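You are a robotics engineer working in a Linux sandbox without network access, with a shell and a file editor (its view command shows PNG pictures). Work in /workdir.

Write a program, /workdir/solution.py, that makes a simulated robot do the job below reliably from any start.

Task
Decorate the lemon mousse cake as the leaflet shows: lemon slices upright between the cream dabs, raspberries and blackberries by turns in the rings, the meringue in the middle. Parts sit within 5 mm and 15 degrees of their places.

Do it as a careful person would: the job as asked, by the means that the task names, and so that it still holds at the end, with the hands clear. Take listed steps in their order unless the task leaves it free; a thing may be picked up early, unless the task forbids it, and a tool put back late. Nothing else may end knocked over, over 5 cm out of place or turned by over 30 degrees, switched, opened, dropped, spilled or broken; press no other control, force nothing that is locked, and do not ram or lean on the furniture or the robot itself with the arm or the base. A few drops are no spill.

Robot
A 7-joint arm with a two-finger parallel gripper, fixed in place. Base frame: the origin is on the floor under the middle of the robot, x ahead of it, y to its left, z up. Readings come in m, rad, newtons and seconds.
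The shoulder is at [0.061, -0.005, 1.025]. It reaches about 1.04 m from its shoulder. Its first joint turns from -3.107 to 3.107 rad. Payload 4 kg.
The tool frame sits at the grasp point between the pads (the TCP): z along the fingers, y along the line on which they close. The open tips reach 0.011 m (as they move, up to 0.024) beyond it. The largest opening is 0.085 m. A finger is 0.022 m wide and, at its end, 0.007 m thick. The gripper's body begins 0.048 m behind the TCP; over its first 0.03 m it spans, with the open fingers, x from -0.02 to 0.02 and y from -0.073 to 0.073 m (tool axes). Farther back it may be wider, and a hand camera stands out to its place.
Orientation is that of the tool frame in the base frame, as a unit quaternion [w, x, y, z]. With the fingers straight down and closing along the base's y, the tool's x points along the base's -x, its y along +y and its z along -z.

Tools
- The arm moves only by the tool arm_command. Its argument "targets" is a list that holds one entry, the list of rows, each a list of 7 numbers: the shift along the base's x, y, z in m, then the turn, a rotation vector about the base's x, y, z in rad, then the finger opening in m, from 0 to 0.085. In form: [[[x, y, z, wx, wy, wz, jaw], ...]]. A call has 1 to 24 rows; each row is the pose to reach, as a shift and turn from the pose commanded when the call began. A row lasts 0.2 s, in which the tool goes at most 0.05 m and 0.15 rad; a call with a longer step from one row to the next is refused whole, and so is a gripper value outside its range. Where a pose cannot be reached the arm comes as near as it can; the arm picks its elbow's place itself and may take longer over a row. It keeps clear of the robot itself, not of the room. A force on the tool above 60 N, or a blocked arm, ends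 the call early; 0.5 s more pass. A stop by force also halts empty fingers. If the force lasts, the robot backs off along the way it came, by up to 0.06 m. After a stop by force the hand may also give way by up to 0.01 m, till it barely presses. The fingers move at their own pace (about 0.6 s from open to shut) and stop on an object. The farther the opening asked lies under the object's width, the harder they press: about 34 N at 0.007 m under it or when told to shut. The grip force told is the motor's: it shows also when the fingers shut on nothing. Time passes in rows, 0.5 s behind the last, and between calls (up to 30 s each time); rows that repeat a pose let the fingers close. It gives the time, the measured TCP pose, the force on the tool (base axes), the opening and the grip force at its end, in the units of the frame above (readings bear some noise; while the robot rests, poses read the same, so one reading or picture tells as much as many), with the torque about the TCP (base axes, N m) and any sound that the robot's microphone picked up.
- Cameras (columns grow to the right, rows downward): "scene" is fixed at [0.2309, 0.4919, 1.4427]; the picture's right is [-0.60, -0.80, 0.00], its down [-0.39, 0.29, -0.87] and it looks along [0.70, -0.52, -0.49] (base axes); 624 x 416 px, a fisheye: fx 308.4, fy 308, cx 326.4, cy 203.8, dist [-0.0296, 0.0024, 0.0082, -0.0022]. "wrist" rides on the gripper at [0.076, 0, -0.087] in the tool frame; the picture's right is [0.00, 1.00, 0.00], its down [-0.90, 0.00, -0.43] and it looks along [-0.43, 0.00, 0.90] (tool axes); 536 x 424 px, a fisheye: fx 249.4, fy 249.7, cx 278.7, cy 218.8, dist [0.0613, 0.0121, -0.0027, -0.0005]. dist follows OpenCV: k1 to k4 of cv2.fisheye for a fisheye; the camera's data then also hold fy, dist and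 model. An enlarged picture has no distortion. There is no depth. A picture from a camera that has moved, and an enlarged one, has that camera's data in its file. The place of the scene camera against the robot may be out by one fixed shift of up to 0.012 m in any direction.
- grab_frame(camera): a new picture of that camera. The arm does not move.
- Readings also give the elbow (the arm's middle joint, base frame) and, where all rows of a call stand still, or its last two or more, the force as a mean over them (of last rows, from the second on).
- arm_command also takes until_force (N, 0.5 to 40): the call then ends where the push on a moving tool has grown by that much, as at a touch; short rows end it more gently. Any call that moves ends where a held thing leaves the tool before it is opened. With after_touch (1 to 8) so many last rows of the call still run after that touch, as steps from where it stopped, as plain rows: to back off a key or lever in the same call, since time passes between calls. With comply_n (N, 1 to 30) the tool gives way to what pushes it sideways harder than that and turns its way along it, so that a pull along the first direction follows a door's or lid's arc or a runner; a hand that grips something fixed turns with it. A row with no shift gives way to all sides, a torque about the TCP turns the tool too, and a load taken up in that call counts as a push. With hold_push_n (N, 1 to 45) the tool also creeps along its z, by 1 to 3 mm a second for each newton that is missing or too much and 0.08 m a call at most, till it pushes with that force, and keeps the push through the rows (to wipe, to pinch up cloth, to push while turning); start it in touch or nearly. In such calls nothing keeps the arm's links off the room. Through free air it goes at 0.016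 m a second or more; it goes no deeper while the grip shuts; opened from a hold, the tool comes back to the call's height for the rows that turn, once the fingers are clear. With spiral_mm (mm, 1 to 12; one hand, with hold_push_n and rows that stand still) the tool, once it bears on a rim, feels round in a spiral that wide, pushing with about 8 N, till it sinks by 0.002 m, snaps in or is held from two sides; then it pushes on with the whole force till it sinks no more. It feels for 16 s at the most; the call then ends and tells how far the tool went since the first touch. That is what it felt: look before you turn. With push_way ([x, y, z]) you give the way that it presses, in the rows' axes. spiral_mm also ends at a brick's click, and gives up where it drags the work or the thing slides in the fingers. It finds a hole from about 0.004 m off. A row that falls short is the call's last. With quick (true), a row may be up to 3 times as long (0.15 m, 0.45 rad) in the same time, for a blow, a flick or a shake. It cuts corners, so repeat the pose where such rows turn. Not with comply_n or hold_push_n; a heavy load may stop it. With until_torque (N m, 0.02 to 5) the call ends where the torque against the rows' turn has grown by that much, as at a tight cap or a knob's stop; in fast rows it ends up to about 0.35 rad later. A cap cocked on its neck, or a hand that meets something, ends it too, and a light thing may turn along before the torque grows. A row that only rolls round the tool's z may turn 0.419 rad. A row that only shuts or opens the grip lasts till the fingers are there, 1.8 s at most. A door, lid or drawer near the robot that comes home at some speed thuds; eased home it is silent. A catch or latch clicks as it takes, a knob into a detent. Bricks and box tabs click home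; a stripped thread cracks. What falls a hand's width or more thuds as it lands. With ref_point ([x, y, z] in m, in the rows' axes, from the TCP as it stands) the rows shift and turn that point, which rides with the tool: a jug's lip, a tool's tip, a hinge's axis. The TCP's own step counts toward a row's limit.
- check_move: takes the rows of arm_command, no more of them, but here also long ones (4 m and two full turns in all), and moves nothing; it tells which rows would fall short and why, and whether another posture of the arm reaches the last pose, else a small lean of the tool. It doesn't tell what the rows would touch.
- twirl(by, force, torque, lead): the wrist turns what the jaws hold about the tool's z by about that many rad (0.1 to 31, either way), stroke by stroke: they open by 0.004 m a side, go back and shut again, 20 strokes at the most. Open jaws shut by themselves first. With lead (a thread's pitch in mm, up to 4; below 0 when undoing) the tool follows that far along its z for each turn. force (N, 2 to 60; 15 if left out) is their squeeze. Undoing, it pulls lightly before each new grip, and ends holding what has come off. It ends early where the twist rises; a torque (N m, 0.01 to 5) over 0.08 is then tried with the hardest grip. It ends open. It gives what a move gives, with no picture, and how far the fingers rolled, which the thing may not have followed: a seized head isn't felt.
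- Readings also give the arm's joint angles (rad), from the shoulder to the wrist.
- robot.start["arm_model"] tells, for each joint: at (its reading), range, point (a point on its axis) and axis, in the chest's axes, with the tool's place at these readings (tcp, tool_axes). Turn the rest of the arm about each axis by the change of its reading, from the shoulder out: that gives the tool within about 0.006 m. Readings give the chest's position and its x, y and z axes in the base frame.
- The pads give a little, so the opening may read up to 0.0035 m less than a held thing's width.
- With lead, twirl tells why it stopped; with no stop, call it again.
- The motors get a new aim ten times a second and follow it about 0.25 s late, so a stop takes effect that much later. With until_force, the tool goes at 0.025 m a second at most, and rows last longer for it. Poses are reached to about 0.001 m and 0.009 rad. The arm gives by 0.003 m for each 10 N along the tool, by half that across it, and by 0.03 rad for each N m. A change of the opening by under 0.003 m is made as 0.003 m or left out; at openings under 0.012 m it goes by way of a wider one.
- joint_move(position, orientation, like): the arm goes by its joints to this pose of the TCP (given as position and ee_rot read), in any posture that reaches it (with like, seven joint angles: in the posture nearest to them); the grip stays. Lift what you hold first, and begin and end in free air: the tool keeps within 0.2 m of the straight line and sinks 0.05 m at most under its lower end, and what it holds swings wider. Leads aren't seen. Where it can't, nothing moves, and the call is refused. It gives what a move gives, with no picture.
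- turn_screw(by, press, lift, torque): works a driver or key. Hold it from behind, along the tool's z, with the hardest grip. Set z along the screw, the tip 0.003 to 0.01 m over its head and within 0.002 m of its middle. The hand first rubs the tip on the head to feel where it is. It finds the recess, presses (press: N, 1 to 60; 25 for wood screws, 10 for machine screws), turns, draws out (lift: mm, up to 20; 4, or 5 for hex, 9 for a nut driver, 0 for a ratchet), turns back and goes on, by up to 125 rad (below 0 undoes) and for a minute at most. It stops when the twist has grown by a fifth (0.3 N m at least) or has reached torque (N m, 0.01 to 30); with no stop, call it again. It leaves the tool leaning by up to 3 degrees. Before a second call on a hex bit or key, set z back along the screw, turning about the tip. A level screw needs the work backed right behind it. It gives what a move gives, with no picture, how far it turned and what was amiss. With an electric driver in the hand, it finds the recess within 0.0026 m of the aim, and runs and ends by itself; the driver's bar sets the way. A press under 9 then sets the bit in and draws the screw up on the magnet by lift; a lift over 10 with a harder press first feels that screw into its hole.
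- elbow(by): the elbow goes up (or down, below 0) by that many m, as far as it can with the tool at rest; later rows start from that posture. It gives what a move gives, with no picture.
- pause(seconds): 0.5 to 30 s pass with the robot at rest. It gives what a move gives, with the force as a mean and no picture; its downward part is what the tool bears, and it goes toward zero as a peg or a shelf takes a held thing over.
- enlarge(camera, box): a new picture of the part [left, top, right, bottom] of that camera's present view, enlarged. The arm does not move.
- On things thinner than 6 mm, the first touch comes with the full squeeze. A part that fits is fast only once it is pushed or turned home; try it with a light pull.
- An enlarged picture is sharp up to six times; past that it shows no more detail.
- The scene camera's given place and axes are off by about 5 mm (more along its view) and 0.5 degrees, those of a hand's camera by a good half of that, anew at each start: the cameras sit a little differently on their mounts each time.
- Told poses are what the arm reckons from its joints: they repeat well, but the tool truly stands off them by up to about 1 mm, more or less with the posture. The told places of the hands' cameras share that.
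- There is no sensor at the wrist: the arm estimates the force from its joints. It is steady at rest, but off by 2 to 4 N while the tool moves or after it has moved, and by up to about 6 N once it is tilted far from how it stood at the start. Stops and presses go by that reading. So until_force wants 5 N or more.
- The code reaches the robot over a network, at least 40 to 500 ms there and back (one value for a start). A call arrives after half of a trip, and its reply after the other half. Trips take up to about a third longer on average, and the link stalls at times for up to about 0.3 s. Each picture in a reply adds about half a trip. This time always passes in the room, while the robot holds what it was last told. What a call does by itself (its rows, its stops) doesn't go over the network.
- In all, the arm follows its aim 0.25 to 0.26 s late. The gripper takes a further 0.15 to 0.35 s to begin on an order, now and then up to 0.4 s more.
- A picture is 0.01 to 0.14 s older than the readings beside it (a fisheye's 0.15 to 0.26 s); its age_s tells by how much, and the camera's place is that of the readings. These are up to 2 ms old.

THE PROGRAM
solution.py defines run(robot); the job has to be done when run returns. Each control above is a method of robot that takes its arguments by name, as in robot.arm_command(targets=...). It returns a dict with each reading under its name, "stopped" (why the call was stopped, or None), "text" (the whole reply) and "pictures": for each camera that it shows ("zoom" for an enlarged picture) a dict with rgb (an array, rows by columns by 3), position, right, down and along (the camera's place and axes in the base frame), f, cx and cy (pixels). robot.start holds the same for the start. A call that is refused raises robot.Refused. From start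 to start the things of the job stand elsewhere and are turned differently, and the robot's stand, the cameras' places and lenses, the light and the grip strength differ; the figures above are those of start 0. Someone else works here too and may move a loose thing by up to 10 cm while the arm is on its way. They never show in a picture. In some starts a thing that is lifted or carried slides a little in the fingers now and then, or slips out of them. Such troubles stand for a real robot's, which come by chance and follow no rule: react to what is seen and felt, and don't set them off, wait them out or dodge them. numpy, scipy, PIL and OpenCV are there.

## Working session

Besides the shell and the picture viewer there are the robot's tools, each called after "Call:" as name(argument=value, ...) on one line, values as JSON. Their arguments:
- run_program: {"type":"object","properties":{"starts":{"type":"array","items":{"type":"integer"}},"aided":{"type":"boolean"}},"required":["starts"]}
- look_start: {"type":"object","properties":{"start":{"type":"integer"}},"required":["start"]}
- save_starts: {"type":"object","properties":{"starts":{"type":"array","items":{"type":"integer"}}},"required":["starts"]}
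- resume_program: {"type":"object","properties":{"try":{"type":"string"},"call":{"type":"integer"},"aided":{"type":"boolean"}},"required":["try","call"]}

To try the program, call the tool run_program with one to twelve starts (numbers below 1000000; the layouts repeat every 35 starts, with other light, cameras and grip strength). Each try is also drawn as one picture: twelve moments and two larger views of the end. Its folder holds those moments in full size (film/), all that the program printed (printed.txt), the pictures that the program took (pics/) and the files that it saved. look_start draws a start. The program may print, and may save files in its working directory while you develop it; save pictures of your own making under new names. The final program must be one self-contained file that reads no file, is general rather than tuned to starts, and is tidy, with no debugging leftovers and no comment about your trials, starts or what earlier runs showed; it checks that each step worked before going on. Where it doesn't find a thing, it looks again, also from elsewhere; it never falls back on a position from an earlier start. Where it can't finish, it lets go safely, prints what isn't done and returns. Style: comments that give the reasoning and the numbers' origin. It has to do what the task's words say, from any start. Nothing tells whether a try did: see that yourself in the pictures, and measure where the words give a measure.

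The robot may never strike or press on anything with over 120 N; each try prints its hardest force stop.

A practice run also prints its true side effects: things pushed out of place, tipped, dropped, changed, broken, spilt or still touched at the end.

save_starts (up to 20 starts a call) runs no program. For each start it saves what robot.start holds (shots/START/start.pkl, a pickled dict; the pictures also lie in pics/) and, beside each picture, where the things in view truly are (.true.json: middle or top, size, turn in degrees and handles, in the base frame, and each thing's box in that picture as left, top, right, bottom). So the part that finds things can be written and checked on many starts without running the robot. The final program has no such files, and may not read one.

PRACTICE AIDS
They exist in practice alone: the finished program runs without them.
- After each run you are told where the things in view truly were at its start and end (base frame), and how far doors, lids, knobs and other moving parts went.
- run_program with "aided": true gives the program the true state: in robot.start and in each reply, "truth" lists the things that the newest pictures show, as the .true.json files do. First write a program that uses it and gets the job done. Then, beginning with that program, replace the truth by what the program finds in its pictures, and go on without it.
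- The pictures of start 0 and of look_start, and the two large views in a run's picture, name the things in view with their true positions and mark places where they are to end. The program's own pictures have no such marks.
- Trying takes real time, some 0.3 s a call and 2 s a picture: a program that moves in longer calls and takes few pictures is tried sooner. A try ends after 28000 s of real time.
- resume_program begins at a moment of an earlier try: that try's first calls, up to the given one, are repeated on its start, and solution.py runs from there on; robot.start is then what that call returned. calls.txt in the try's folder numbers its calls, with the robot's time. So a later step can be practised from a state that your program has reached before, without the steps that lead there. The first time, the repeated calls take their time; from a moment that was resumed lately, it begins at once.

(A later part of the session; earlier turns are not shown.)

```bash
cd /workdir/dev && cat src/70_table.py src/80_plan.py
```

```text
# ------------------------------------------------------------------ the table

BOARD, RACK = (0.190, 0.110), (0.190, 0.080)
SHELF = 0.008  # the board's top and the floor of the rack's pockets, over the table
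CELL = 0.003
ROUGH = 0.018  # how far a guess from one distant view may be off; the slices stand 31 mm apart


def disc(diameter):
    cells = int(diameter / CELL) | 1
    return cv2.getStructuringElement(cv2.MORPH_ELLIPSE, (cells, cells))


def slab(pose, size, grow=0.0):
    """The corners of a board or rack whose frame lies in the middle of its underside."""
    x, y = size[0] / 2 + grow, size[1] / 2 + grow
    return pose(np.array([[a, b, z] for z in (0, SHELF)
                          for a, b in ((x, y), (-x, y), (-x, -y), (x, -y))]))


def fit_slab(view, pose, size):
    """The board or rack moved onto the edges between white and wood that the view shows."""
    for reach in (0.008, 0.005, 0.003):
        points, normals = hull_outline(view, slab(pose, size), 0.004)
        offsets, fall = find_edges(view, -view.warm, points, normals, reach)
        pose = pose.nudged(robust_step(
            lever_rows(points, normals, pose.p), offsets, view.shows(points) * (fall > 0.1),
            0.001, np.array([0.01, 0.01, 0, 0, 0, 0.1])))
    return pose


class TablePlan:
    """A picture redrawn as a plan of the table top round the cake, its cells sorted by colour."""

    def __init__(self, view, cake):
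        self.view, self.z = view, cake.p[2] - CAKE_HEIGHT
        self.middle = cake.p - CAKE_HEIGHT * UP
        ticks = np.arange(-220, 221) * CELL
        x, y = np.meshgrid(cake.p[0] + ticks, cake.p[1] + ticks)
        self.points = np.dstack([x, y, np.full_like(x, self.z)])
        pixels = view.project(self.points + SHELF / 2 * UP)
        spokes = level(around(36))
        self.cake = self.behind(cake(np.vstack([(PLATE_RADIUS + 0.005) * spokes - 0.068 * UP,
                                                (CAKE_RADIUS + 0.003) * spokes,
                                                0.092 * spokes + 0.025 * UP])))
        seen = (view.sample(view.free, pixels) > 0.99) & ~self.cake
        warm, yellow, purple, light = (view.sample(image, pixels) for image in (
            view.warm, view.yellow, view.purple, view.log[..., 1].copy()))
        # Most of what lies round the cake is bare wood. The floor is wood too, but far darker.
        bare = seen & (gap(self.points, cake.p) < 0.4) & (warm > 0.2)
        if not bare.any():
            raise Trouble("the table is not in view")
        plain = seen & (light > np.median(light[bare]) - 0.6) & (purple < 0.1)
        self.white = plain & (warm < 0.35 * np.median(warm[bare]))
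        self.yellow = seen & (yellow > 0.45)
        self.wood = plain & ~self.white & ~self.yellow

    def cells(self, points):
        return np.int32(np.round((points - self.points[0, 0])[..., :2] / CELL))

    def behind(self, points):
        """The cells that a convex body covers in the picture."""
        mask = np.zeros(self.points.shape[:2], np.uint8)
        shadow = self.view.on_level(self.view.project(points), self.z + SHELF / 2)
        return cv2.fillConvexPoly(mask, cv2.convexHull(self.cells(shadow)), 1) > 0

    def find_slab(self, size):
        """A rectangle of this size that is white within and wood without, on all four sides."""
        signed = np.float32(self.white) - self.wood
        middle = (len(signed) // 2,) * 2
        best, pose = 0.3, None
        for yaw in around(72)[:36]:
            spin = cv2.getRotationMatrix2D(middle, np.degrees(yaw), 1)
            turned = cv2.warpAffine(signed, spin, signed.shape)
            sides = []
            for axis, across, along in ((1, *size), (0, *size[::-1])):
                window = (3, int(along / CELL))
                band = cv2.blur(turned, window if axis else window[::-1])
                for sign in (1, -1):
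                    inner, outer = (sign * round(across / 2 / CELL + k) for k in (-2.5, 2.5))
                    sides.append((np.roll(band, inner, axis) - np.roll(band, outer, axis)) / 2)
            _, score, _, cell = cv2.minMaxLoc(np.min(sides, 0) + 0.1 * (np.mean(sides, 0) - 1))
            if score > best:
                cell = cv2.invertAffineTransform(spin) @ [*cell, 1]
                best, pose = score, Pose(self.points[0, 0] + [*cell * CELL, 0], turn(yaw * UP))
        return pose and fit_slab(self.view, pose, size)

    def find_leaflet(self, taken, shoulder):
        """The foot of a big white sheet with yellow pictures: its middle, with y to the back."""
        sheet = cv2.morphologyEx(np.uint8((self.white | self.yellow) & ~taken), cv2.MORPH_CLOSE,
                                 disc(0.015))
        sheet = cv2.morphologyEx(np.uint8(ndimage.binary_fill_holes(sheet)), cv2.MORPH_OPEN, disc(0.02))
        count, labels = cv2.connectedComponents(sheet)
        white, yellow = (np.bincount(labels[mask], minlength=count) * CELL ** 2
                         for mask in (self.white, self.yellow))
        prints = np.minimum(white / 4, yellow)[1:]
        if count < 2 or prints.max() < 0.002:
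            return None
        outline = cv2.findContours(np.uint8(labels == 1 + prints.argmax()), cv2.RETR_EXTERNAL,
                                   cv2.CHAIN_APPROX_NONE)[0][0]
        u, v = cv2.approxPolyDP(outline, 0.015 / CELL, True)[:, 0].T
        corners = self.points[v, u]
        # The foot is 0.42 m long and faces the robot; other white things may adjoin the sheet.
        sides = [(a, b) for a, b in zip(corners, np.roll(corners, 1, 0))
                 if 0.3 < gap(a, b) < 0.46 and abs(unit(b - a) @ unit(a + b - 2 * shoulder)) < 0.5]
        return cheapest((gap((a + b) / 2, self.middle), Pose((a + b) / 2, turn(
            heading((b - a) * np.cross(b - a, a - shoulder)[2]) * UP))) for a, b in sides)[1]

    def open_top(self, taken):
        """The cells where parts may lie: the wood and all that it surrounds, such as the board."""
        top = cv2.morphologyEx(np.uint8(self.wood | taken), cv2.MORPH_OPEN, disc(0.02))
        labels = cv2.connectedComponents(top)[1]
        top = np.uint8(labels == labels[len(labels) // 2, len(labels) // 2])
        return ndimage.binary_fill_holes(cv2.morphologyEx(top, cv2.MORPH_CLOSE, disc(0.05)))


class World:
    """What is known of the things on the table."""

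    def __init__(self, cake, shoulder):
        self.cake, self.shoulder = cake, shoulder
        self.board = self.rack = self.leaflet = None
        self.loose = []   # the parts that are not placed; each look from above begins anew
        self.strays = []  # those that such a look may miss: on the cake, or just set down
        self.placed = []  # the PLACES that have been seen filled
        self.spots = np.zeros((0, 3))  # bare table to set a part down on
        self.plan = self.top = None    # the last TablePlan, and its cells where parts may lie

    @property
    def table(self):
        return self.cake.p[2] - CAKE_HEIGHT

    @property
    def decoration(self):
        return [place.moved(self.cake) for place in self.placed]

    def floor(self, points):
        return np.where(gap(points, self.cake.p) < CAKE_RADIUS - 0.004, self.cake.p[2], self.table)

    def on_cake(self, part):
        return part.middle[2] > self.cake.p[2]

    def on_top(self, point):
        """Whether the point is over the table, rather than over the floor or the leaflet."""
        u, v = np.clip(self.plan.cells(point), 0, len(self.top) - 1)
        return self.top[v, u]

    def is_placed(self, part):
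        return any(part.kind is other.kind and apart(part, other) < 0.012
                   for other in self.decoration)

    def forget(self, part, within=0.004):
        """Takes the part off the lists, with all others that lie within that distance of it."""
        for parts in (self.loose, self.strays):
            parts[:] = [other for other in parts
                        if other.kind is not part.kind or gap(part.middle, other.middle) > within]

    def note(self, parts):
        """Enters parts that have been measured, in place of the rough guesses at them."""
        for part in parts:
            self.forget(part, ROUGH)
        for part in parts:
            if not self.is_placed(part):
                filled = [place for place in PLACES if sits(part, place.moved(self.cake))]
                self.placed += filled
                if not filled:
                    (self.strays if self.on_cake(part) else self.loose).append(part)

    def track_cake(self, view):
        """Follows the cake in this view; tells whether it was seen."""
        cake = fit_cake(view, self.cake)
        if cake is None or gap(cake.p, self.cake.p) > 0.003:
            found = find_cake(view)
            if found is None or abs(found.p[2] - self.cake.p[2]) > 0.01:
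                return False
            # The cake looks the same every 60 degrees: take it to have turned the least.
            yaw = wrap(6 * (heading(found.R[:, 0]) - heading(self.cake.R[:, 0]))) / 6
            cake = Pose(np.r_[found.p[:2], self.cake.p[2]], turn(yaw * UP) @ self.cake.R)
        self.strays = [part.moved(cake * self.cake.inverse()) if self.on_cake(part) else part
                       for part in self.strays]
        self.cake = cake
        return True

    def read_table(self, view):
        """Takes the board, the rack, the leaflet, the loose parts and bare spots from a view."""
        plan = TablePlan(view, self.cake)
        self.board = plan.find_slab(BOARD) or self.board
        self.rack = plan.find_slab(RACK) or self.rack
        taken = plan.cake.copy()
        for pose, size in ((self.board, BOARD), (self.rack, RACK)):
            if pose:
                taken |= plan.behind(slab(pose, size, 0.006))
        self.leaflet = plan.find_leaflet(taken, self.shoulder) or self.leaflet
        top = plan.open_top(taken)
        if self.leaflet:  # the parts in its pictures are not to be had
            x, y, _ = self.leaflet.inverse()(plan.points).T.swapaxes(1, 2)
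            top &= (y < 0) | (np.abs(x) > 0.21 + y)
        bare = cv2.erode(np.uint8(plan.wood & top & ~taken), disc(0.08)) > 0
        handy = np.abs(gap(plan.points, self.shoulder) - 0.52) < 0.16
        self.plan, self.top = plan, top
        self.spots = plan.points[::14, ::14][(bare & handy)[::14, ::14]]

        self.loose = []
        # From straight above, a standing slice shows little more than 6 mm by 6 mm of colour.
        for kind, least, most in ((MERINGUE, 0.015, 0.045), (SLICE, 0.006, 0.07),
                                  (RASPBERRY, 0.008, 0.045), (BLACKBERRY, 0.008, 0.045)):
            mask = colour_mask(view, kind)
            if kind is MERINGUE:  # it has the colour of the wood
                mask = mask & self.board_top(view)
            for patch in blobs(view, mask, plan.middle, 0, least / 2):
                part = self.guess(view, patch, kind)
                u, v = np.clip(plan.cells(view.on_level(patch.mean(0), plan.z)), 0, len(top) - 1)
                if (top[v, u] and least < np.sqrt(len(patch)) / view.scale(part.middle) < most
                        and not (kind is SLICE and plan.cake[v, u]) and not self.is_placed(part)):
                    self.loose.append(part)

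    def guess(self, view, patch, kind):
        """A rough pose for the part that a patch shows: upright, along the patch's length."""
        points = view.on_level(patch, self.cake.p[2] + 0.012)
        if gap(points.mean(0), self.cake.p) > CAKE_RADIUS:
            points = view.on_level(patch, self.table + SHELF / 2 + kind.middle[2])
        length = np.linalg.eigh(np.cov(points.T))[1][:, 2]
        return Part(kind, Pose(points.mean(0) - kind.middle, turn(heading(length) * UP)))

    def changes(self, before, after, kind):
        """Guesses at a part wherever two views from about the same place differ."""
        if np.linalg.norm(before.eye.p - after.eye.p) > 0.01:
            return []
        v, u = np.indices(after.free.shape)
        pixels = before.project(after.on_level(np.dstack([u, v]), self.table + CAKE_HEIGHT / 2))
        old = before.sample(before.log, pixels)
        new = after.log - np.median((after.log - old)[after.free > 0], 0)
        # The views match to a pixel, and their grain stays under 0.08.
        near = np.ones((3, 3))
        change = np.maximum(new - cv2.dilate(old, near), cv2.erode(old, near) - new).max(2)
        mask = (change > 0.1) & (before.sample(before.free, pixels) > 0.99)
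        guesses = (self.guess(after, patch, kind)
                   for patch in blobs(after, mask, self.cake.p, 0.012, 0.007))
        return [guess for guess in guesses if self.on_top(guess.middle)]

    def board_top(self, view):
        """The pixels that show the board's top, less a rim of 3 mm."""
        mask = np.zeros(view.free.shape, np.uint8)
        if self.board:
            corners = slab(self.board, BOARD, -0.003)[4:]
            rim = np.linspace(corners, np.roll(corners, 1, 0), 8)[::-1].swapaxes(0, 1)
            cv2.fillPoly(mask, [np.int32(view.project(rim.reshape(-1, 3)).round())], 1)
        return mask > 0

    def blocks(self):
        """All that the hand must miss, as upright blocks with rounded corners.

        A row holds x, y, heading, half length, half width, rounding and the top's height.
        """
        cake, table = self.cake, self.table
        rows = [(*cake.p[:2], 0, 0, 0, CAKE_RADIUS, cake.p[2]),
                (*cake.p[:2], 0, 0, 0, PLATE_RADIUS, table + 0.014)]
        for middle, radius in RINGS:
            rows.append((*cake(middle)[:2], 0, 0, 0, radius + CREAM_RADIUS, cake.p[2] + 0.006))
        for way in around(6) + heading(cake.R[:, 0]):  # two rows of dabs, 19 mm apart
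            rows.append((*(cake.p + SLOT_ORBIT * level(way))[:2], way, 0.012, 0.010, 0.005,
                         cake.p[2] + DAB_HEIGHT))
        for pose, size in ((self.board, BOARD), (self.rack, RACK)):
            if pose:
                rows.append((*pose.p[:2], heading(pose.R[:, 0]), size[0] / 2, size[1] / 2, 0,
                             table + SHELF))
        for x in (np.arange(6) - 2.5) * 0.031 if self.rack else ():  # its pockets, 13 by 58 mm
            rows.append((*self.rack(x * level(0.0))[:2], heading(self.rack.R[:, 0]), 0.006, 0.028,
                         0.002, table + 2 * SHELF))
        # The leaflet, 0.42 m wide, leans back by 1 in 2 up to 0.27 m: here a flight of steps.
        for front in np.arange(0, 0.13, 0.02) if self.leaflet else ():
            rows.append((*self.leaflet(np.array([0, (front + 0.2) / 2, 0]))[:2],
                         heading(self.leaflet.R[:, 0]), 0.23, (0.2 - front) / 2, 0.003,
                         table + 2 * front + 0.04))
        for part in self.loose + self.strays + self.decoration:
            top, middle = part.points[:, 2].max(), part.middle
            if part.kind is SLICE:
                (x, y), size, angle = cv2.minAreaRect(np.float32(part.points[:, :2]))
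                rows.append((x, y, np.radians(angle), size[0] / 2, size[1] / 2, 0, top))
            else:
                rows.append((*middle[:2], 0, 0, 0, gap(part.points, middle).max(), top))
        return np.array(rows)

    def clearance(self, points, blocks):
        """The least distance from the points to the blocks and the table, up to 30 mm."""
        least = min(points[:, 2].min() - self.table, 0.03)
        reach = np.hypot(blocks[:, 3], blocks[:, 4]) + blocks[:, 5] + 0.03
        outside = np.maximum(points.min(0)[:2] - blocks[:, :2], blocks[:, :2] - points.max(0)[:2])
        for x, y, way, length, width, rounding, top in blocks[outside.max(1) < reach]:
            low = points[points[:, 2] < top + least]
            if len(low):
                dx, dy = low[:, 0] - x, low[:, 1] - y
                u = np.abs(dx * np.cos(way) + dy * np.sin(way)) - length
                v = np.abs(dy * np.cos(way) - dx * np.sin(way)) - width
                out = np.hypot(np.maximum(u, 0), np.maximum(v, 0)) - rounding
                over = low[:, 2] - top
                least = min(least, np.min(np.hypot(np.maximum(out, 0), np.maximum(over, 0))
                                          + np.minimum(np.maximum(out, over), 0)))
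        return least

    def stood(self, part):
        """The part upright on the table, a shelf or the cake, or None if it is far from that.

        Two views tell a height to 2 mm, and the tops are 8 mm apart. They tell a berry's lean to
        0.25 rad, but one that has fallen lies at 1.2 rad or more.
        """
        foot = part.middle - part.kind.middle
        rise = min(np.array([self.table, self.table + SHELF, self.cake.p[2]]) - foot[2], key=abs)
        if abs(rise) < (0.006 if self.on_cake(part) else 0.004) and part.tilt < 0.45:
            return Part(part.kind, Pose(foot + rise * UP, turn(heading(part.pose.R[:, 0]) * UP)))
        return None

    def slices(self, views, centre, radius, expected=()):
        """The slices round a point, from the lines on their faces."""
        found = find_slices(views, centre, radius, self.floor, expected)
        for k, part in enumerate(found):
            if part.tilt < 0.12 and (stood := self.stood(part)):
                found[k], _ = fit_face(views, stood, (0.003, 0.003, 0), (0, 0, 0.1))
            else:  # a grip on one that lies flat needs its height over the table to 1 mm
                sunk = max(self.table - part.points[:, 2].min(), 0)
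                found[k] = Part(SLICE, part.pose.shifted(sunk * UP))
            say('slice', found[k].pose.p, 'tilt', round(np.degrees(part.tilt)), found[k].upright, err(found[k]))  #DBG
        return found

    def outline(self, views, part, reach):
        """The part's tangent planes. Off the cake, only edges tell the meringue from the wood."""
        by_edges = part.kind is MERINGUE and not self.on_cake(part)
        return np.vstack([edge_planes(view, part, reach) if by_edges else patch_planes(view, part)
                          for view in views])

    def locate(self, guess, views):
        """The pose of the round part near this guess, from its outlines in two views."""
        kind = guess.kind
        part = Part(kind, Pose(guess.middle - kind.middle, np.eye(3)))
        # The meringue's outline is much the same either way up, so it is first taken as upright:
        # if it has fallen over, that puts it 14 mm too high.
        for reach in (0.008, 0.004, 0.002) if kind is MERINGUE else ():
            planes = self.outline(views, part, reach)
            part, misfit = fit_planes(planes, part, [0.01] * 3, [0] * 3)
            if reach == 0.002: say('   upright z', (part.pose.p[2] - self.floor(part.pose.p)) * 1e3, misfit * 1e3)  #DBG
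        if kind is not MERINGUE or not self.stood(part):
            for reach in (0.006, 0.003, 0.002) if kind is MERINGUE else (None,):
                planes = self.outline(views, part, reach)
                part, misfit = search_planes(planes, kind)
        say('   raw tilt', kind.name, round(np.degrees(part.tilt)), err(part))  #DBG
        if stood := self.stood(part):
            part, misfit = fit_planes(planes, stood, [0.01, 0.01, 0], [0, 0, 0])
        say('locate', kind.name, part.pose.p, 'tilt', round(np.degrees(part.tilt)), 'misfit', misfit * 1e3, len(planes), err(part))  #DBG
        # A true fit is within 0.7 mm as a rule; the meringue's patch on the cake is more ragged.
        ragged = kind is MERINGUE and self.on_cake(part)
        if len(planes) < 30 or misfit > (0.0017 if ragged else 0.0012):
            raise Trouble(f"what lies there has not the shape of a {kind.name}")
        # Of its like turns, take the one with a level x.
        return Part(kind, Pose(part.pose.p, tilted(part.tilt, heading(part.axis) + np.pi / 2)))

# ------------------------------------------------------------------ planning

HOVER = 0.04  # the last stretch down to a part or a place, and the first one up from it


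def backed_off(hand, by):
    """The hand raised in the plane of its pads, so that they slide off a part without a push."""
    closing = hand.R[:, 1]
    return hand.shifted(by * unit(UP - closing[2] * closing))


@lru_cache
def spins(kind):
    """The turns about its own axis after which a part is the same to hand and eye."""
    return [Pose(np.zeros(3), turn(way * UP)) for way in around(2 if kind is SLICE else 24)]


@lru_cache
def holds(kind):
    """The ways to hold a kind of part, as (cost, the part in the tool frame), cheapest first."""
    options = []
    for grip, pitch in product(kind.grips, np.radians(np.arange(-126, 127, 6))):
        for rotation, (rank, bite), along in product(grip.turns, enumerate(grip.bites), grip.alongs):
            R = tool_axes(0.0, pitch).T @ turn(rotation)
            pose = Pose([along, 0, tip_depth(grip.width) - bite] - grip.waist * R[:, 2], R)
            cost = grip.cost + 0.5 * abs(pitch) + 0.08 * rank ** 2 + 40 * abs(along)
            options.append((cost, Part(kind, pose, grip)))
    return sorted(options, key=lambda option: option[0])


class Planner:
    """Chooses poses of the hand that the arm reaches with ease and that keep clear of things.

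    Costs are in about the same measure as Arm.strain: 1 is awkward, 0.1 hardly matters.
    """

    def __init__(self, arm, camera, world):
        self.arm, self.camera, self.world = arm, camera, world
        self.troubles = 0  # in a row; the more there are, the more unlike the last the next try is
        self.detours = 0   # how often parts have been set aside since one was last placed
        self.random = np.random.default_rng(0)

    def whim(self):
        return 0.3 * np.clip(self.troubles - 1, 0, 3) * self.random.random()

    def room(self, hand, blocks, openings=None):
        """The hand's distance from things, with the fingers at these openings or as they are."""
        points = hand_points(*openings or [round(self.arm.opening, 3)])
        return self.world.clearance(hand(points), blocks)

    def viewpoint(self, target, eyes, swings=(0, 0.5, -0.5, 1, -1), back=0.2):
        """A pose with the camera at one of the eyes, which are (cost, point) pairs.

        The target should show about back rad from the tool's axis, towards the fingers: these
        come into the picture at 0.58 rad, and its far border is at -0.43 rad.
        """
        blocks, options = self.world.blocks(), []
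        for cost, eye in eyes:
            sight = target + np.outer(np.linspace(0.055, 0.2, 20), unit(eye - target))
            cost += self.whim() + 4 * (self.world.clearance(sight, blocks) < 0.005)
            for swing, pitch in product(swings, np.arange(-0.2, 0.7, 0.1)):
                R = tool_axes(heading(eye - self.arm.shoulder) + swing, pitch)
                x, y, z = (target - eye) @ R
                hand = Pose(eye - R @ self.camera.mount.p, R)
                if -0.2 < np.arctan2(-x, z) < 0.48 and abs(np.arctan2(y, z)) < 0.6:
                    options.append((cost + self.arm.strain(hand) + 0.1 * abs(swing)
                                    + 0.4 * abs(np.arctan2(-x, z) - back)
                                    + 0.4 * abs(np.arctan2(y, z)), hand))
        for cost, hand in sorted(options, key=lambda option: option[0]):
            if cost < np.inf and self.room(hand, blocks) > 0.025:
                return hand
        raise Trouble("there is no place to look from")

    def route(self, goal, held=None):
        """The lowest path up, across and down that keeps 15 mm from things, or what its ends keep.

        It crosses above the cake's height everywhere, as the cake may be moved meanwhile.
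        """
        points, blocks = hand_points(round(self.arm.opening, 3)), self.world.blocks()
        if held:
            points = np.vstack([points, held.points])

        def room(hand):
            return self.world.clearance(hand(points), blocks)

        wanted = min(0.015, room(self.arm.aim) - 0.001, room(goal) - 0.001)
        for height in self.world.cake.p[2] + np.arange(0.07, 0.36, 0.02):
            if all(room(hand) > wanted for hand in self.arm.path(goal, height, step=0.015)):
                return self.arm.path(goal, height, step=0.03 if held else 0.04)
        raise Trouble("there is no clear way")

    def best_hand(self, options, openings, blocks, bound=np.inf):
        """Of (cost, hand) pairs for taking or letting go, the best one below bound."""
        rated = []
        for cost, hand in options:
            # A hand that leans over 60 degrees, or 37 sideways, lies on the table with its bulk.
            if cost < bound and hand.R[2, 2] < -0.5 and abs(hand.R[2, 1]) < 0.6:
                rated.append((cost + abs(hand.R[2, 1]) + self.arm.strain(hand) + self.whim(), hand))
        # The tips touch a table 0.9 mm later than the model has it, so 0 still leaves room.
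        least = 0 if self.troubles < 3 else -0.001
        best = bound, None
        for cost, hand in sorted(rated, key=lambda option: option[0]):
            if cost >= best[0]:
                break
            below = self.room(hand, blocks, openings)
            if below > least and self.arm.strain(backed_off(hand, HOVER)) < np.inf:
                beside = min(self.room(backed_off(hand, by), blocks, openings)
                             for by in (0.006, HOVER))
                if beside > least + 0.001:
                    cost += 50 * max(0, 0.003 - below) + 100 * max(0, 0.006 - beside)
                    best = cheapest([best, (cost + 3 * (below < 0), hand)])
        return best if best[1] else (np.inf, None)

    def onto_cake(self, held, place, blocks, bound=np.inf):
        """The best hand for letting the held part go over its place."""
        goal = self.world.cake * place.pose
        return self.best_hand(
            [(60 * (drop - DROPS[0]), (goal * spin).shifted(drop * UP) * held.pose.inverse())
             for spin, drop in product(spins(held.kind), DROPS)],
            (held.grip.width, held.grip.free), blocks, bound)

    def sites(self, near, blocks):
        """Frames on bare table as (cost, further cost if a part lies there along y, frame).

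        To stand up a part that lies, the hand has to lean over its top by 50 degrees.
        """
        sites = []
        for spot, way in product(self.world.spots, around(12)):
            hand = Pose(spot + 0.035 * UP, tool_axes(way - QUARTER, 0.9))  # 13 mm above its grip
            later = self.arm.strain(hand)
            if later == np.inf or self.room(hand, blocks, (0.06,)) < 0.013:
                later = 5
            sites.append((0.5 * gap(spot, near), later, Pose(spot, turn(way * UP))))
        return sites

    def onto_table(self, held, sites, blocks, bound=np.inf):
        """The best hand for standing the held part on the table, or else for laying it there."""
        if held.kind is SLICE:
            rests = [(0, np.eye(3))] + [(3, tilted(-QUARTER, 0.0) @ spin.R) for spin in spins(SLICE)]
        else:
            # A berry rights itself from up to 40 degrees (its foot's radius over its middle's
            # height). Tipping it this way brings the hand nearer to the plumb line.
            spin = turn(-heading(np.sign(held.axis[0]) * held.pose.R[1]) * UP)
            rests = [(cost, tilted(-lean, 0.0) @ spin)
                     for cost, lean in ((0, 0), (0.15, 0.2), (0.4, 0.4), (3, QUARTER))]
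        options, openings = [], (held.grip.width, held.grip.free)
        for cost, R in rests:
            hand = Pose(-(held.kind.body @ R.T)[:, 2].min() * UP, R) * held.pose.inverse()
            drop = max(DROPS[0], 0.001 - hand(hand_points(*openings))[:, 2].min())
            if drop <= held.grip.fall:
                options += [(cost + 60 * drop + far + later * (cost > 1), frame * hand.shifted(drop * UP))
                            for far, later, frame in sites]
        return self.best_hand(options, openings, blocks, bound)

    def grasp(self, part, place):
        """The hand at the part, its grip, and whether the part can go straight to its place."""
        blocks, sites = self.world.blocks(), None
        # By way of the table the part can be taken anew, but that is a second chance to drop it.
        anew = 10.0
        for cost, held in holds(part.kind):
            if cost < anew:
                anew = min(anew, cost + self.onto_cake(held, place, blocks, anew - cost)[0])
        # The lean of a round part that has fallen is known too roughly for the straight way.
        ways = ((True, 0), (False, anew + 0.15 + self.detours))[not (part.upright or part.kind is SLICE):]
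        best = np.inf, None
        for (direct, detour), (cost, held) in product(ways, holds(part.kind)):
            if detour + cost < best[0]:
                take, hand = self.best_hand(
                    [(detour + cost, part.pose * spin * held.pose.inverse())
                     for spin in spins(part.kind)],
                    (held.grip.wide, held.grip.width), blocks, best[0])
                if hand and direct:
                    leave, _ = self.onto_cake(held, place, blocks, best[0] - take)
                elif hand:
                    sites = sites or self.sites(part.middle, blocks)
                    leave, _ = self.onto_table(held, sites, blocks, best[0] - take)
                if hand:
                    best = cheapest([best, (take + leave, (hand, held.grip, direct))])
        if best[1] is None:
            raise Trouble(f"the {part.kind.name} cannot be got at")
        say('grasp', best[1][2], 'grip', part.kind.grips.index(best[1][1]), 'cost', best[0], 'anew', anew, 'held', (best[1][0].inverse() * part.pose).p * 1e3, 'lean', np.degrees(angle_between(best[1][0].R[:, 2], -UP)))  #DBG
        return best[1]
```

```bash
cd /workdir/dev && cat src/60_parts.py src/65_faces.py
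```

```text
# ------------------------------------------------------------------ the parts

def turned_body(*profile):
    """Points on a round body from (height, radius) pairs in mm."""
    return np.vstack([r * level(around(24)) + h * UP for h, r in profile]) / 1000


def half_disc(length, thickness, height):
    arc = np.linspace(0, np.pi, 25)
    return np.vstack([np.c_[length / 2 * np.cos(arc), np.full(25, y), height * np.sin(arc)]
                      for y in (-thickness / 2, thickness / 2)])


DROPS = (0.0015, 0.0025, 0.0035)  # heights to let go from: the arm's own errors reach 1 mm


@dataclass(eq=False)
class Grip:
    """A way to close the fingers on a part. The openings follow from its width there."""
    width: float
    waist: float  # the height on the part's axis at which the pads bear
    bites: tuple  # how far the tips may reach past that point, best first
    presses: tuple  # how far under the width to ask for, in turn, until the part is felt
    alongs: tuple = (0, 0.003, -0.003)  # how far from the pads' middle the point may lie
    turns: tuple = ((0, 0, 0),)  # turns of the part that bring the closing line to y
    fall: float = DROPS[-1]  # the greatest height from which it may be let go over the table
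    cost: float = 0.0

    @property
    def wide(self):
        """To go round the part: it is measured to 2 mm, and the arm strays by 1 mm."""
        return self.width + 0.011

    @property
    def free(self):
        """To let go: the fingers stop up to 1 mm off, and the pads spring back."""
        return self.width + (0.0065 if self.width > 0.01 else 0.009)

    @property
    def near(self):
        """Just clear of it. Changes under 3 mm and openings under 12 mm are not made as asked."""
        return max(self.width + 0.003, 0.016)


@dataclass(eq=False)
class Kind:
    """A kind of part. Its frame has the origin in the middle of its foot and z upwards."""
    name: str
    body: np.ndarray  # points whose hull is its outline
    grips: tuple

    @property
    def middle(self):
        return 0.45 * self.body[:, 2].max() * UP


def mm(*lengths):
    return tuple(length / 1000 for length in lengths)


# The shapes were measured in hand-camera pictures from several sides. The pads bear on the
# widest part of the round things, and on a slice above the rack's pockets and the cream.
BERRY = turned_body((30, 8.3), (80, 9), (200, 9.6), (350, 9.8), (500, 9.6), (650, 9), (800, 7.7),
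                    (920, 5.4), (990, 3.7))  # heights in thousandths of the whole
GENTLY = mm(0.1, 0.2, 0.3, 0.3, 0.4, 0.4, 0.5, 0.5, 0.6, 0.6)  # 1 mm under gives 20 N
FIRMLY = mm(0.4, 0.6, 0.8, 1.1, 1.5, 2.0, 2.5, 3.0)
RASPBERRY = Kind("raspberry", BERRY * [1, 1, 0.021], (Grip(0.0196, 0.008, mm(3, 2, 1), GENTLY),))
BLACKBERRY = Kind("blackberry", BERRY * [1, 1, 0.025], (Grip(0.0196, 0.009, mm(3, 2, 1), GENTLY),))
MERINGUE = Kind("meringue", turned_body((0, 14.2), (3, 15.1), (9, 15.2), (20, 10.3), (32, 0.6)),
                (Grip(0.0302, 0.008, mm(1.5, 0.5), FIRMLY),))
QUARTER = np.pi / 2
SLICE = Kind("lemon slice", half_disc(0.050, 0.005, 0.025), (
    Grip(0.005, 0.019, mm(5, 3), mm(0.4, 0.4, 0.6, 0.8, 0.8)),  # by its faces
    # One that lies flat is taken by its two ends with the pads' corners, and tipped upright.
    # The pads then reach 12 mm and more below its foot, so it has to fall that far.
    Grip(0.050, 0.0005, mm(4, 2, 1, -1.5), FIRMLY, mm(0, 6, -6, 9.6, -9.6), ((0, 0, QUARTER),),
         fall=0.016, cost=0.5),
    # If its ends cannot be got at, it is first moved elsewhere by its foot and its top.
    Grip(0.025, 0.0125, mm(4, 2, 1), FIRMLY, mm(0, 6, -6),
         ((QUARTER, 0, 0), (-QUARTER, 0, 0)), cost=0.5)))


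@dataclass(eq=False)
class Part:
    kind: Kind
    pose: Pose
    grip: Grip = None  # if it is held

    @property
    def middle(self):
        return self.pose(self.kind.middle)

    @property
    def axis(self):
        return self.pose.R[:, 2]

    @property
    def tilt(self):
        return angle_between(self.axis, UP)

    @property
    def upright(self):
        return self.tilt < 0.01

    @property
    def points(self):
        return self.pose(self.kind.body)

    def moved(self, by):
        return Part(self.kind, by * self.pose)


# The parts as they are to stand, in the cake's frame and in the order of the leaflet's steps.
PLACES = ([Part(MERINGUE, Pose(np.zeros(3), np.eye(3)))]
          + [Part(SLICE, Pose(SLOT_ORBIT * level(way), turn(way * UP))) for way in around(6)]
          + [Part(RASPBERRY, Pose(middle, np.eye(3))) for middle, _ in RINGS[1::2]]
          + [Part(BLACKBERRY, Pose(middle, np.eye(3))) for middle, _ in RINGS[2::2]])


def apart(a, b):
    return np.linalg.norm(a.middle - b.middle)


def sits(part, goal):
    """Whether the part is within the task's 5 mm and 15 degrees, less the errors of measuring."""
    askew = abs(part.pose.R[:, 0] @ goal.pose.R[:, 1]) if part.kind is SLICE else 0
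    return part.kind is goal.kind and part.upright and apart(part, goal) < 0.0038 and askew < 0.2


def colour_mask(view, kind):
    """The pixels that have this kind's colour."""
    if kind is SLICE:
        return view.yellow > 0.38
    if kind is MERINGUE:
        return (view.warm > 0.18) & (view.purple < 0.05) & (view.yellow < 0.5)
    red = (view.purple > 0.18) & (view.warm > 0.6)
    if kind is RASPBERRY:
        return red
    # A blackberry's shaded side is hardly purple, so being dark counts too.
    green = view.log[..., 1]
    dark = np.clip(np.median(green[view.free > 0]) - green, 0, 1.6)
    return (view.purple + 0.05 * dark > 0.11) & ~ndimage.binary_dilation(red, iterations=3)


def blobs(view, mask, near, bridge, least, speck=0.0012):
    """The mask's patches as arrays of pixels. Sizes are in m, as they show at the point near."""
    scale = view.scale(near)
    mask = np.uint8(mask * view.free)
    speck = max(1, int(speck * scale))
    mask = cv2.morphologyEx(mask, cv2.MORPH_OPEN, np.ones((speck, speck)))
    joined = cv2.distanceTransform(1 - mask, cv2.DIST_L2, 3) <= bridge / 2 * scale
    count, labels = cv2.connectedComponents(np.uint8(joined))
    v, u = np.nonzero(mask)
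    patches = (np.c_[u, v][labels[v, u] == k] for k in range(1, count))
    return [patch for patch in patches if len(patch) > (least * scale) ** 2]


def tangent_planes(view, pixels):
    """Planes through the camera that touch a patch all round, as rows of normal and distance.

    Where the hand or the picture's border cuts the patch there is no plane.
    """
    corners = cv2.convexHull(pixels.astype(np.int32))[:, 0]
    rays = view.rays(corners)
    middle = unit(rays.mean(0))
    right = unit(np.cross(view.eye.R[:, 1], middle))
    ways = level(around(32)) @ np.array([right, np.cross(middle, right), middle])
    reach = rays / (rays @ middle)[:, None] @ ways.T
    normals = unit(ways - reach.max(0)[:, None] * middle)
    whole = view.sample(cv2.erode(view.free, np.ones((5, 5))), corners[reach.argmax(0)]) > 0.99
    return np.c_[normals, normals @ view.eye.p][whole]


def patch_planes(view, part):
    """The tangent planes of the patch of the part's colour that lies where the part is thought."""
    mask, speck = colour_mask(view, part.kind), 0.0012
    if part.kind is MERINGUE:
        # Glare on the glaze has its colour too, but lies beyond a seam of shadow; and where
        # cream and glaze blur into each other, there are thin lines of it.
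        size = int(0.005 * view.scale(part.middle)) | 1
        seam = cv2.morphologyEx(view.log[..., 0].copy(), cv2.MORPH_BLACKHAT, np.ones((size, size)))
        mask, speck = mask & (seam < 0.14), 0.004
    # A highlight may cut a slice's rind in two, some 10 mm apart; the next slice is 26 mm off.
    patches = blobs(view, mask, part.middle, 0.015 if part.kind is SLICE else 0.002, 0.008, speck)
    expected = view.project(part.middle)
    patch = min(patches, key=lambda p: np.linalg.norm(p.mean(0) - expected), default=None)
    if patch is None or np.linalg.norm(patch.mean(0) - expected) > 0.025 * view.scale(part.middle):
        raise Trouble(f"the {part.kind.name} is not where it was")
    return tangent_planes(view, patch)


def edge_planes(view, part, reach):
    """Tangent planes from the changes of colour near the part's expected outline."""
    points, normals = hull_outline(view, part.points, 0.002)
    # Brightness counts little, or the part's shadow would be taken for the part.
    colour = np.dstack([view.warm, view.yellow, 0.25 * view.log[..., 1]])
    offsets, change = find_edges(view, colour, points, normals, reach)
    planes = np.c_[normals, np.sum(points * normals, 1) + offsets]
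    return planes[view.shows(points) & (change > 0.05)]


def plane_offsets(planes, part):
    """For each plane: the part's point nearest to it, and how far outside that it lies."""
    points = part.points
    touching = points[np.argmax(points @ planes[:, :3].T, 0)]
    return touching, planes[:, 3] - np.sum(touching * planes[:, :3], 1)


def fit_planes(planes, part, shift, twist):
    """The part moved into the planes, and the typical misfit. shift and twist are its freedom."""
    for _ in range(5):
        touching, offsets = plane_offsets(planes, part)
        # The last unknown is by how much the patches are too big or too small all round.
        rows = np.c_[lever_rows(touching, planes[:, :3], part.pose.p), np.ones(len(planes))]
        step = robust_step(rows, offsets, 1.0, 0.0006, np.r_[shift, twist, 0.0001])
        part = Part(part.kind, part.pose.nudged(step[:6]))
    offsets = plane_offsets(planes, part)[1] - step[6]
    return part, np.sqrt(np.mean(np.minimum(offsets ** 2, 0.002 ** 2)))


def tilted(tilt, way):
    """A part's axes when it is tipped by tilt about its x, which points towards heading way."""
    return turn(way * UP) @ turn(tilt * level(0.0))


@lru_cache
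def attitudes(kind):
    """A berry may have any lean. A meringue that does not stand lies on its cone."""
    tilts = range(110, 151, 10) if kind is MERINGUE else range(0, 121, 10)
    return np.array([tilted(np.radians(tilt), way) for tilt in tilts for way in around(36)])


def search_planes(planes, kind):
    """The pose, of all that the part may have, that fits the planes best, and its misfit."""
    normals, axes = planes[:, :3], attitudes(kind)
    rest = planes[:, 3] - np.array([(normals @ R @ kind.body.T).max(1) for R in axes])
    places = rest @ np.linalg.pinv(normals).T
    misfit = np.abs(rest - places @ normals.T).mean(1)
    return min((fit_planes(planes, Part(kind, Pose(places[k], axes[k])), [0.01] * 3, [0.2] * 3)
                for k in np.argsort(misfit)[:40:4]), key=lambda fit: fit[1])


# ------------------------------------------------------------------ a slice's face

# On the glaze a slice is yellow on yellow, but its face has pale lines: five segments of flesh
# are parted by spokes 2 mm wide and bounded by pith from 21 to 23.5 mm off the foot's middle.
SEGMENT, SPOKE, PITH = np.pi / 5, 0.002, (0.02125, 0.02375)
FACE_MIDDLE = 0.011 * UP


@lru_cache
def face_borders():
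    """Points on the borders of the pale lines, and the normals that point into these lines."""
    def ray(angle):
        return np.array([np.cos(angle), 0, np.sin(angle)])

    pairs = [(r * ray(a) - SPOKE / 2 * ray(a + side), ray(a + side))
             for a in SEGMENT * np.arange(1, 5) for side in (np.pi / 2, -np.pi / 2)
             for r in np.arange(0.007, 0.020, 0.002)]
    pairs += [(r * ray(a), side * ray(a)) for r, side in zip(PITH, (1, -1))
              for a in SEGMENT * (np.arange(5)[:, None] + [0.2, 0.4, 0.6, 0.8]).ravel()]
    return tuple(map(np.array, zip(*pairs)))


def shown_face(view, part):
    """The borders on the face that is turned to the camera, and which of them show."""
    facing = unit(view.eye.p - part.middle) @ part.pose.R[:, 1]
    points, inward = face_borders()
    points = part.pose(points + [0, np.copysign(0.0025, facing), 0])
    # At under 15 degrees the lines run into one another.
    return points, inward @ part.pose.R.T, view.shows(points) & (abs(facing) > 0.26)


def face_likeness(view, part, shifts=np.zeros(3)):
    """The correlation of picture and pattern, with the slice shifted by each of these shifts."""
    points, inward, shown = shown_face(view, part)
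    upper = shown & (face_borders()[0][:, 2] > 0.008)  # the foot is often hidden
    points = points + shifts[..., None, :]
    pale, yellow = (view.sample(view.yellow, view.project(points + by * inward))[..., upper]
                    for by in (0.001, -0.001))
    contrast = yellow - pale
    spread = np.sum(contrast ** 2 + 0.05 ** 2, -1) * max(upper.sum(), 60)
    return contrast.sum(-1) / np.sqrt(spread + 1e-9)


def face_edges(view, part, reach):
    """The borders as the picture has them: points, normals, offsets, weights."""
    points, inward, shown = shown_face(view, part)
    normals = unit(np.cross(np.cross(inward, part.pose.R[:, 1]), points - view.eye.p))
    normals *= np.sign(np.sum(normals * inward, 1))[:, None]
    offsets, fall = find_edges(view, view.yellow, points, normals, reach)
    return points, normals, offsets, 1.0 * shown * (fall > 0.08)


def fit_face(views, part, shift=(0.003,) * 3, twist=(0.1,) * 3):
    """The slice moved onto its lines, and how many points on their borders it meets."""
    for reach in (0.0015, 0.001, 0.001, 0.0007):
        points, normals, offsets, weights = map(np.concatenate, zip(
            *(face_edges(view, part, reach) for view in views)))
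        step = robust_step(lever_rows(points, normals, part.pose.p), offsets, weights, 0.0002,
                           np.r_[shift, twist])
        part = Part(SLICE, part.pose.nudged(step))
    edges = [face_edges(view, part, 0.0007) for view in views]
    return part, sum(weights @ np.exp(-(offsets / 0.00025) ** 2) for *_, offsets, weights in edges)


@lru_cache
def face_templates():
    """The lines as they look from all sides, 1 mm to a pixel, and the slice's axes for each.

    The axes are given in a frame whose z is the line of sight.
    """
    ticks = (np.arange(102) - 50.5) * 0.0005
    grid = np.stack(np.meshgrid(ticks, ticks), -1)
    flat = turn(np.pi / 2 * level(0.0))
    axes = np.array([turn(slant * level(way)) @ turn(spin * UP) @ flat
                     for slant, ways in ((0, 1), (0.45, 4), (0.7, 6), (0.9, 9), (1.07, 12), (1.2, 14))
                     for way in around(ways) / 2 for spin in around(30)])
    templates = []
    for R in axes:
        x, z = (grid @ np.linalg.inv(R[:2, ::2]).T + FACE_MIDDLE[::2]).T.swapaxes(1, 2)
        r, off = np.hypot(x, z), (np.arctan2(z, x) / SEGMENT + 0.5) % 1 - 0.5
        face = (r < PITH[1]) & (z > 0.003)
        pale = (r > PITH[0]) | (r * np.abs(off) * SEGMENT < SPOKE / 2)
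        template = cv2.resize((pale - pale[face].mean()) * face, (51, 51), interpolation=cv2.INTER_AREA)
        templates.append(unit(cv2.GaussianBlur(template, (0, 0), 0.6).ravel()))
    return np.float32(templates), axes


def pale_lines(view, near):
    """How much less yellow each pixel is than what lies within 2 mm on both sides of it."""
    size = int(0.004 * view.scale(near)) | 1
    around_it = cv2.morphologyEx(view.yellow, cv2.MORPH_CLOSE,
                                 cv2.getStructuringElement(cv2.MORPH_ELLIPSE, (size, size)))
    return np.clip(around_it - view.yellow - 0.05, 0, 0.25) * view.free


def match_face(view, lines, near):
    """The slices that would best explain the pale lines within 15 mm of a point."""
    sight = unit(near - view.eye.p)
    right = unit(np.cross(view.eye.R[:, 1], sight))
    frame = Pose(near, np.column_stack([right, np.cross(sight, right), sight]))
    ticks = np.arange(-40, 41) * 0.001
    grid = frame(np.stack(np.meshgrid(ticks, ticks, 0), -1)[:, :, 0])
    patch = view.sample(cv2.GaussianBlur(lines, (0, 0), 0.0005 * view.scale(near)), view.project(grid))
    templates, axes = face_templates()
    scores = np.lib.stride_tricks.sliding_window_view(patch, (51, 51)).reshape(31 * 31, -1) @ templates.T
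    found = []
    for k in np.argsort(-scores.max(0))[:2]:
        middle = grid[25:-25, 25:-25].reshape(-1, 3)[scores[:, k].argmax()]
        # The picture does not tell whether the face slants away from the camera or towards it.
        for R in (axes[k], np.diag([1, 1, -1]) @ axes[k] @ np.diag([1, -1, 1])):
            R = frame.R @ R
            face = FACE_MIDDLE + [0, -np.copysign(0.0025, sight @ R[:, 1]), 0]
            found.append(Part(SLICE, Pose(middle - R @ face, R)))
    return found


def triangulate(views, view, part):
    """One view hardly tells the distance: slides the slice along it till the others agree."""
    part = fit_face([view], part)[0]
    depths = np.arange(-30, 31) * 0.0005
    shifts = np.outer(depths, unit(part.pose.p - view.eye.p))
    likeness = np.array([face_likeness(other, part, shifts) for other in views])
    best = np.argmax(np.sum(likeness * (likeness > 0.6), 0) - 10 * np.abs(depths))
    return fit_face(views, Part(SLICE, part.pose.shifted(shifts[best])))


def best_face(views, guesses, floor):
    """Of the guesses, each made in one view, the one that the views bear out best, or None."""
    for _ in range(2):  # the first round may get no further than to catch the lines in one view
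        fits = []
        for view, guess in guesses:
            first = fit_face([view], guess)[0].pose
            # The pattern repeats from segment to segment, so the guess may be one of them off.
            fits += [triangulate(views, view, Part(SLICE, Pose(first.p, first.R @ turn([0, by, 0]))))
                     for by in (0, SEGMENT, -SEGMENT)]
        _, part = cheapest((-met, part) for part, met in fits
                           if np.min(part.points[:, 2] - floor(part.points)) > -0.005)
        likeness = [face_likeness(view, part) if part else 0 for view in views]
        if max(likeness) < 0.7:  # a true face gives 0.8 to 0.98
            return None
        guesses = [(views[np.argmax(likeness)], part)]
    say('   face', part.pose.p, round(np.degrees(part.tilt)), np.array(likeness), err(part))  #DBG
    return part


def find_slices(views, centre, radius, floor, expected=()):
    """All slices within radius of centre whose faces show; the expected ones are tried first.

    floor gives the height of what is under some points.
    """
    lines = [pale_lines(view, centre) for view in views]
    found = []

    def accept(guesses):
        part = best_face(views, guesses, floor)
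        if part is None or any(apart(part, other) < 0.0045 for other in found):
            return False
        found.append(part)
        for view, image in zip(views, lines):
            outline = cv2.convexHull(np.int32(view.project(part.points)))
            cv2.fillConvexPoly(image, outline, 0)
            cv2.polylines(image, [outline], True, 0, int(0.004 * view.scale(centre)))
        return True

    for part in expected:
        accept([(view, part) for view in views])
    rim = centre + radius * level(around(24))
    unsearched = [cv2.fillConvexPoly(np.zeros_like(view.free), np.int32(view.project(rim)), 1)
                  for view in views]
    for _ in range(10):
        peaks = [cv2.minMaxLoc(cv2.GaussianBlur(image, (0, 0), 0.006 * view.scale(centre)) * mask)
                 for view, image, mask in zip(views, lines, unsearched)]
        k = np.argmax([peak[1] for peak in peaks])
        view, density, pixel = views[k], peaks[k][1], peaks[k][3]
        if density < 0.015:  # a face gives 0.03 to 0.08
            break
        guesses = match_face(view, lines[k], view.on_level(np.array(pixel), centre[2]))
        if not accept([(view, guess) for guess in guesses]):
            cv2.circle(unsearched[k], pixel, int(0.015 * view.scale(centre)), 0, -1)
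    return found
```

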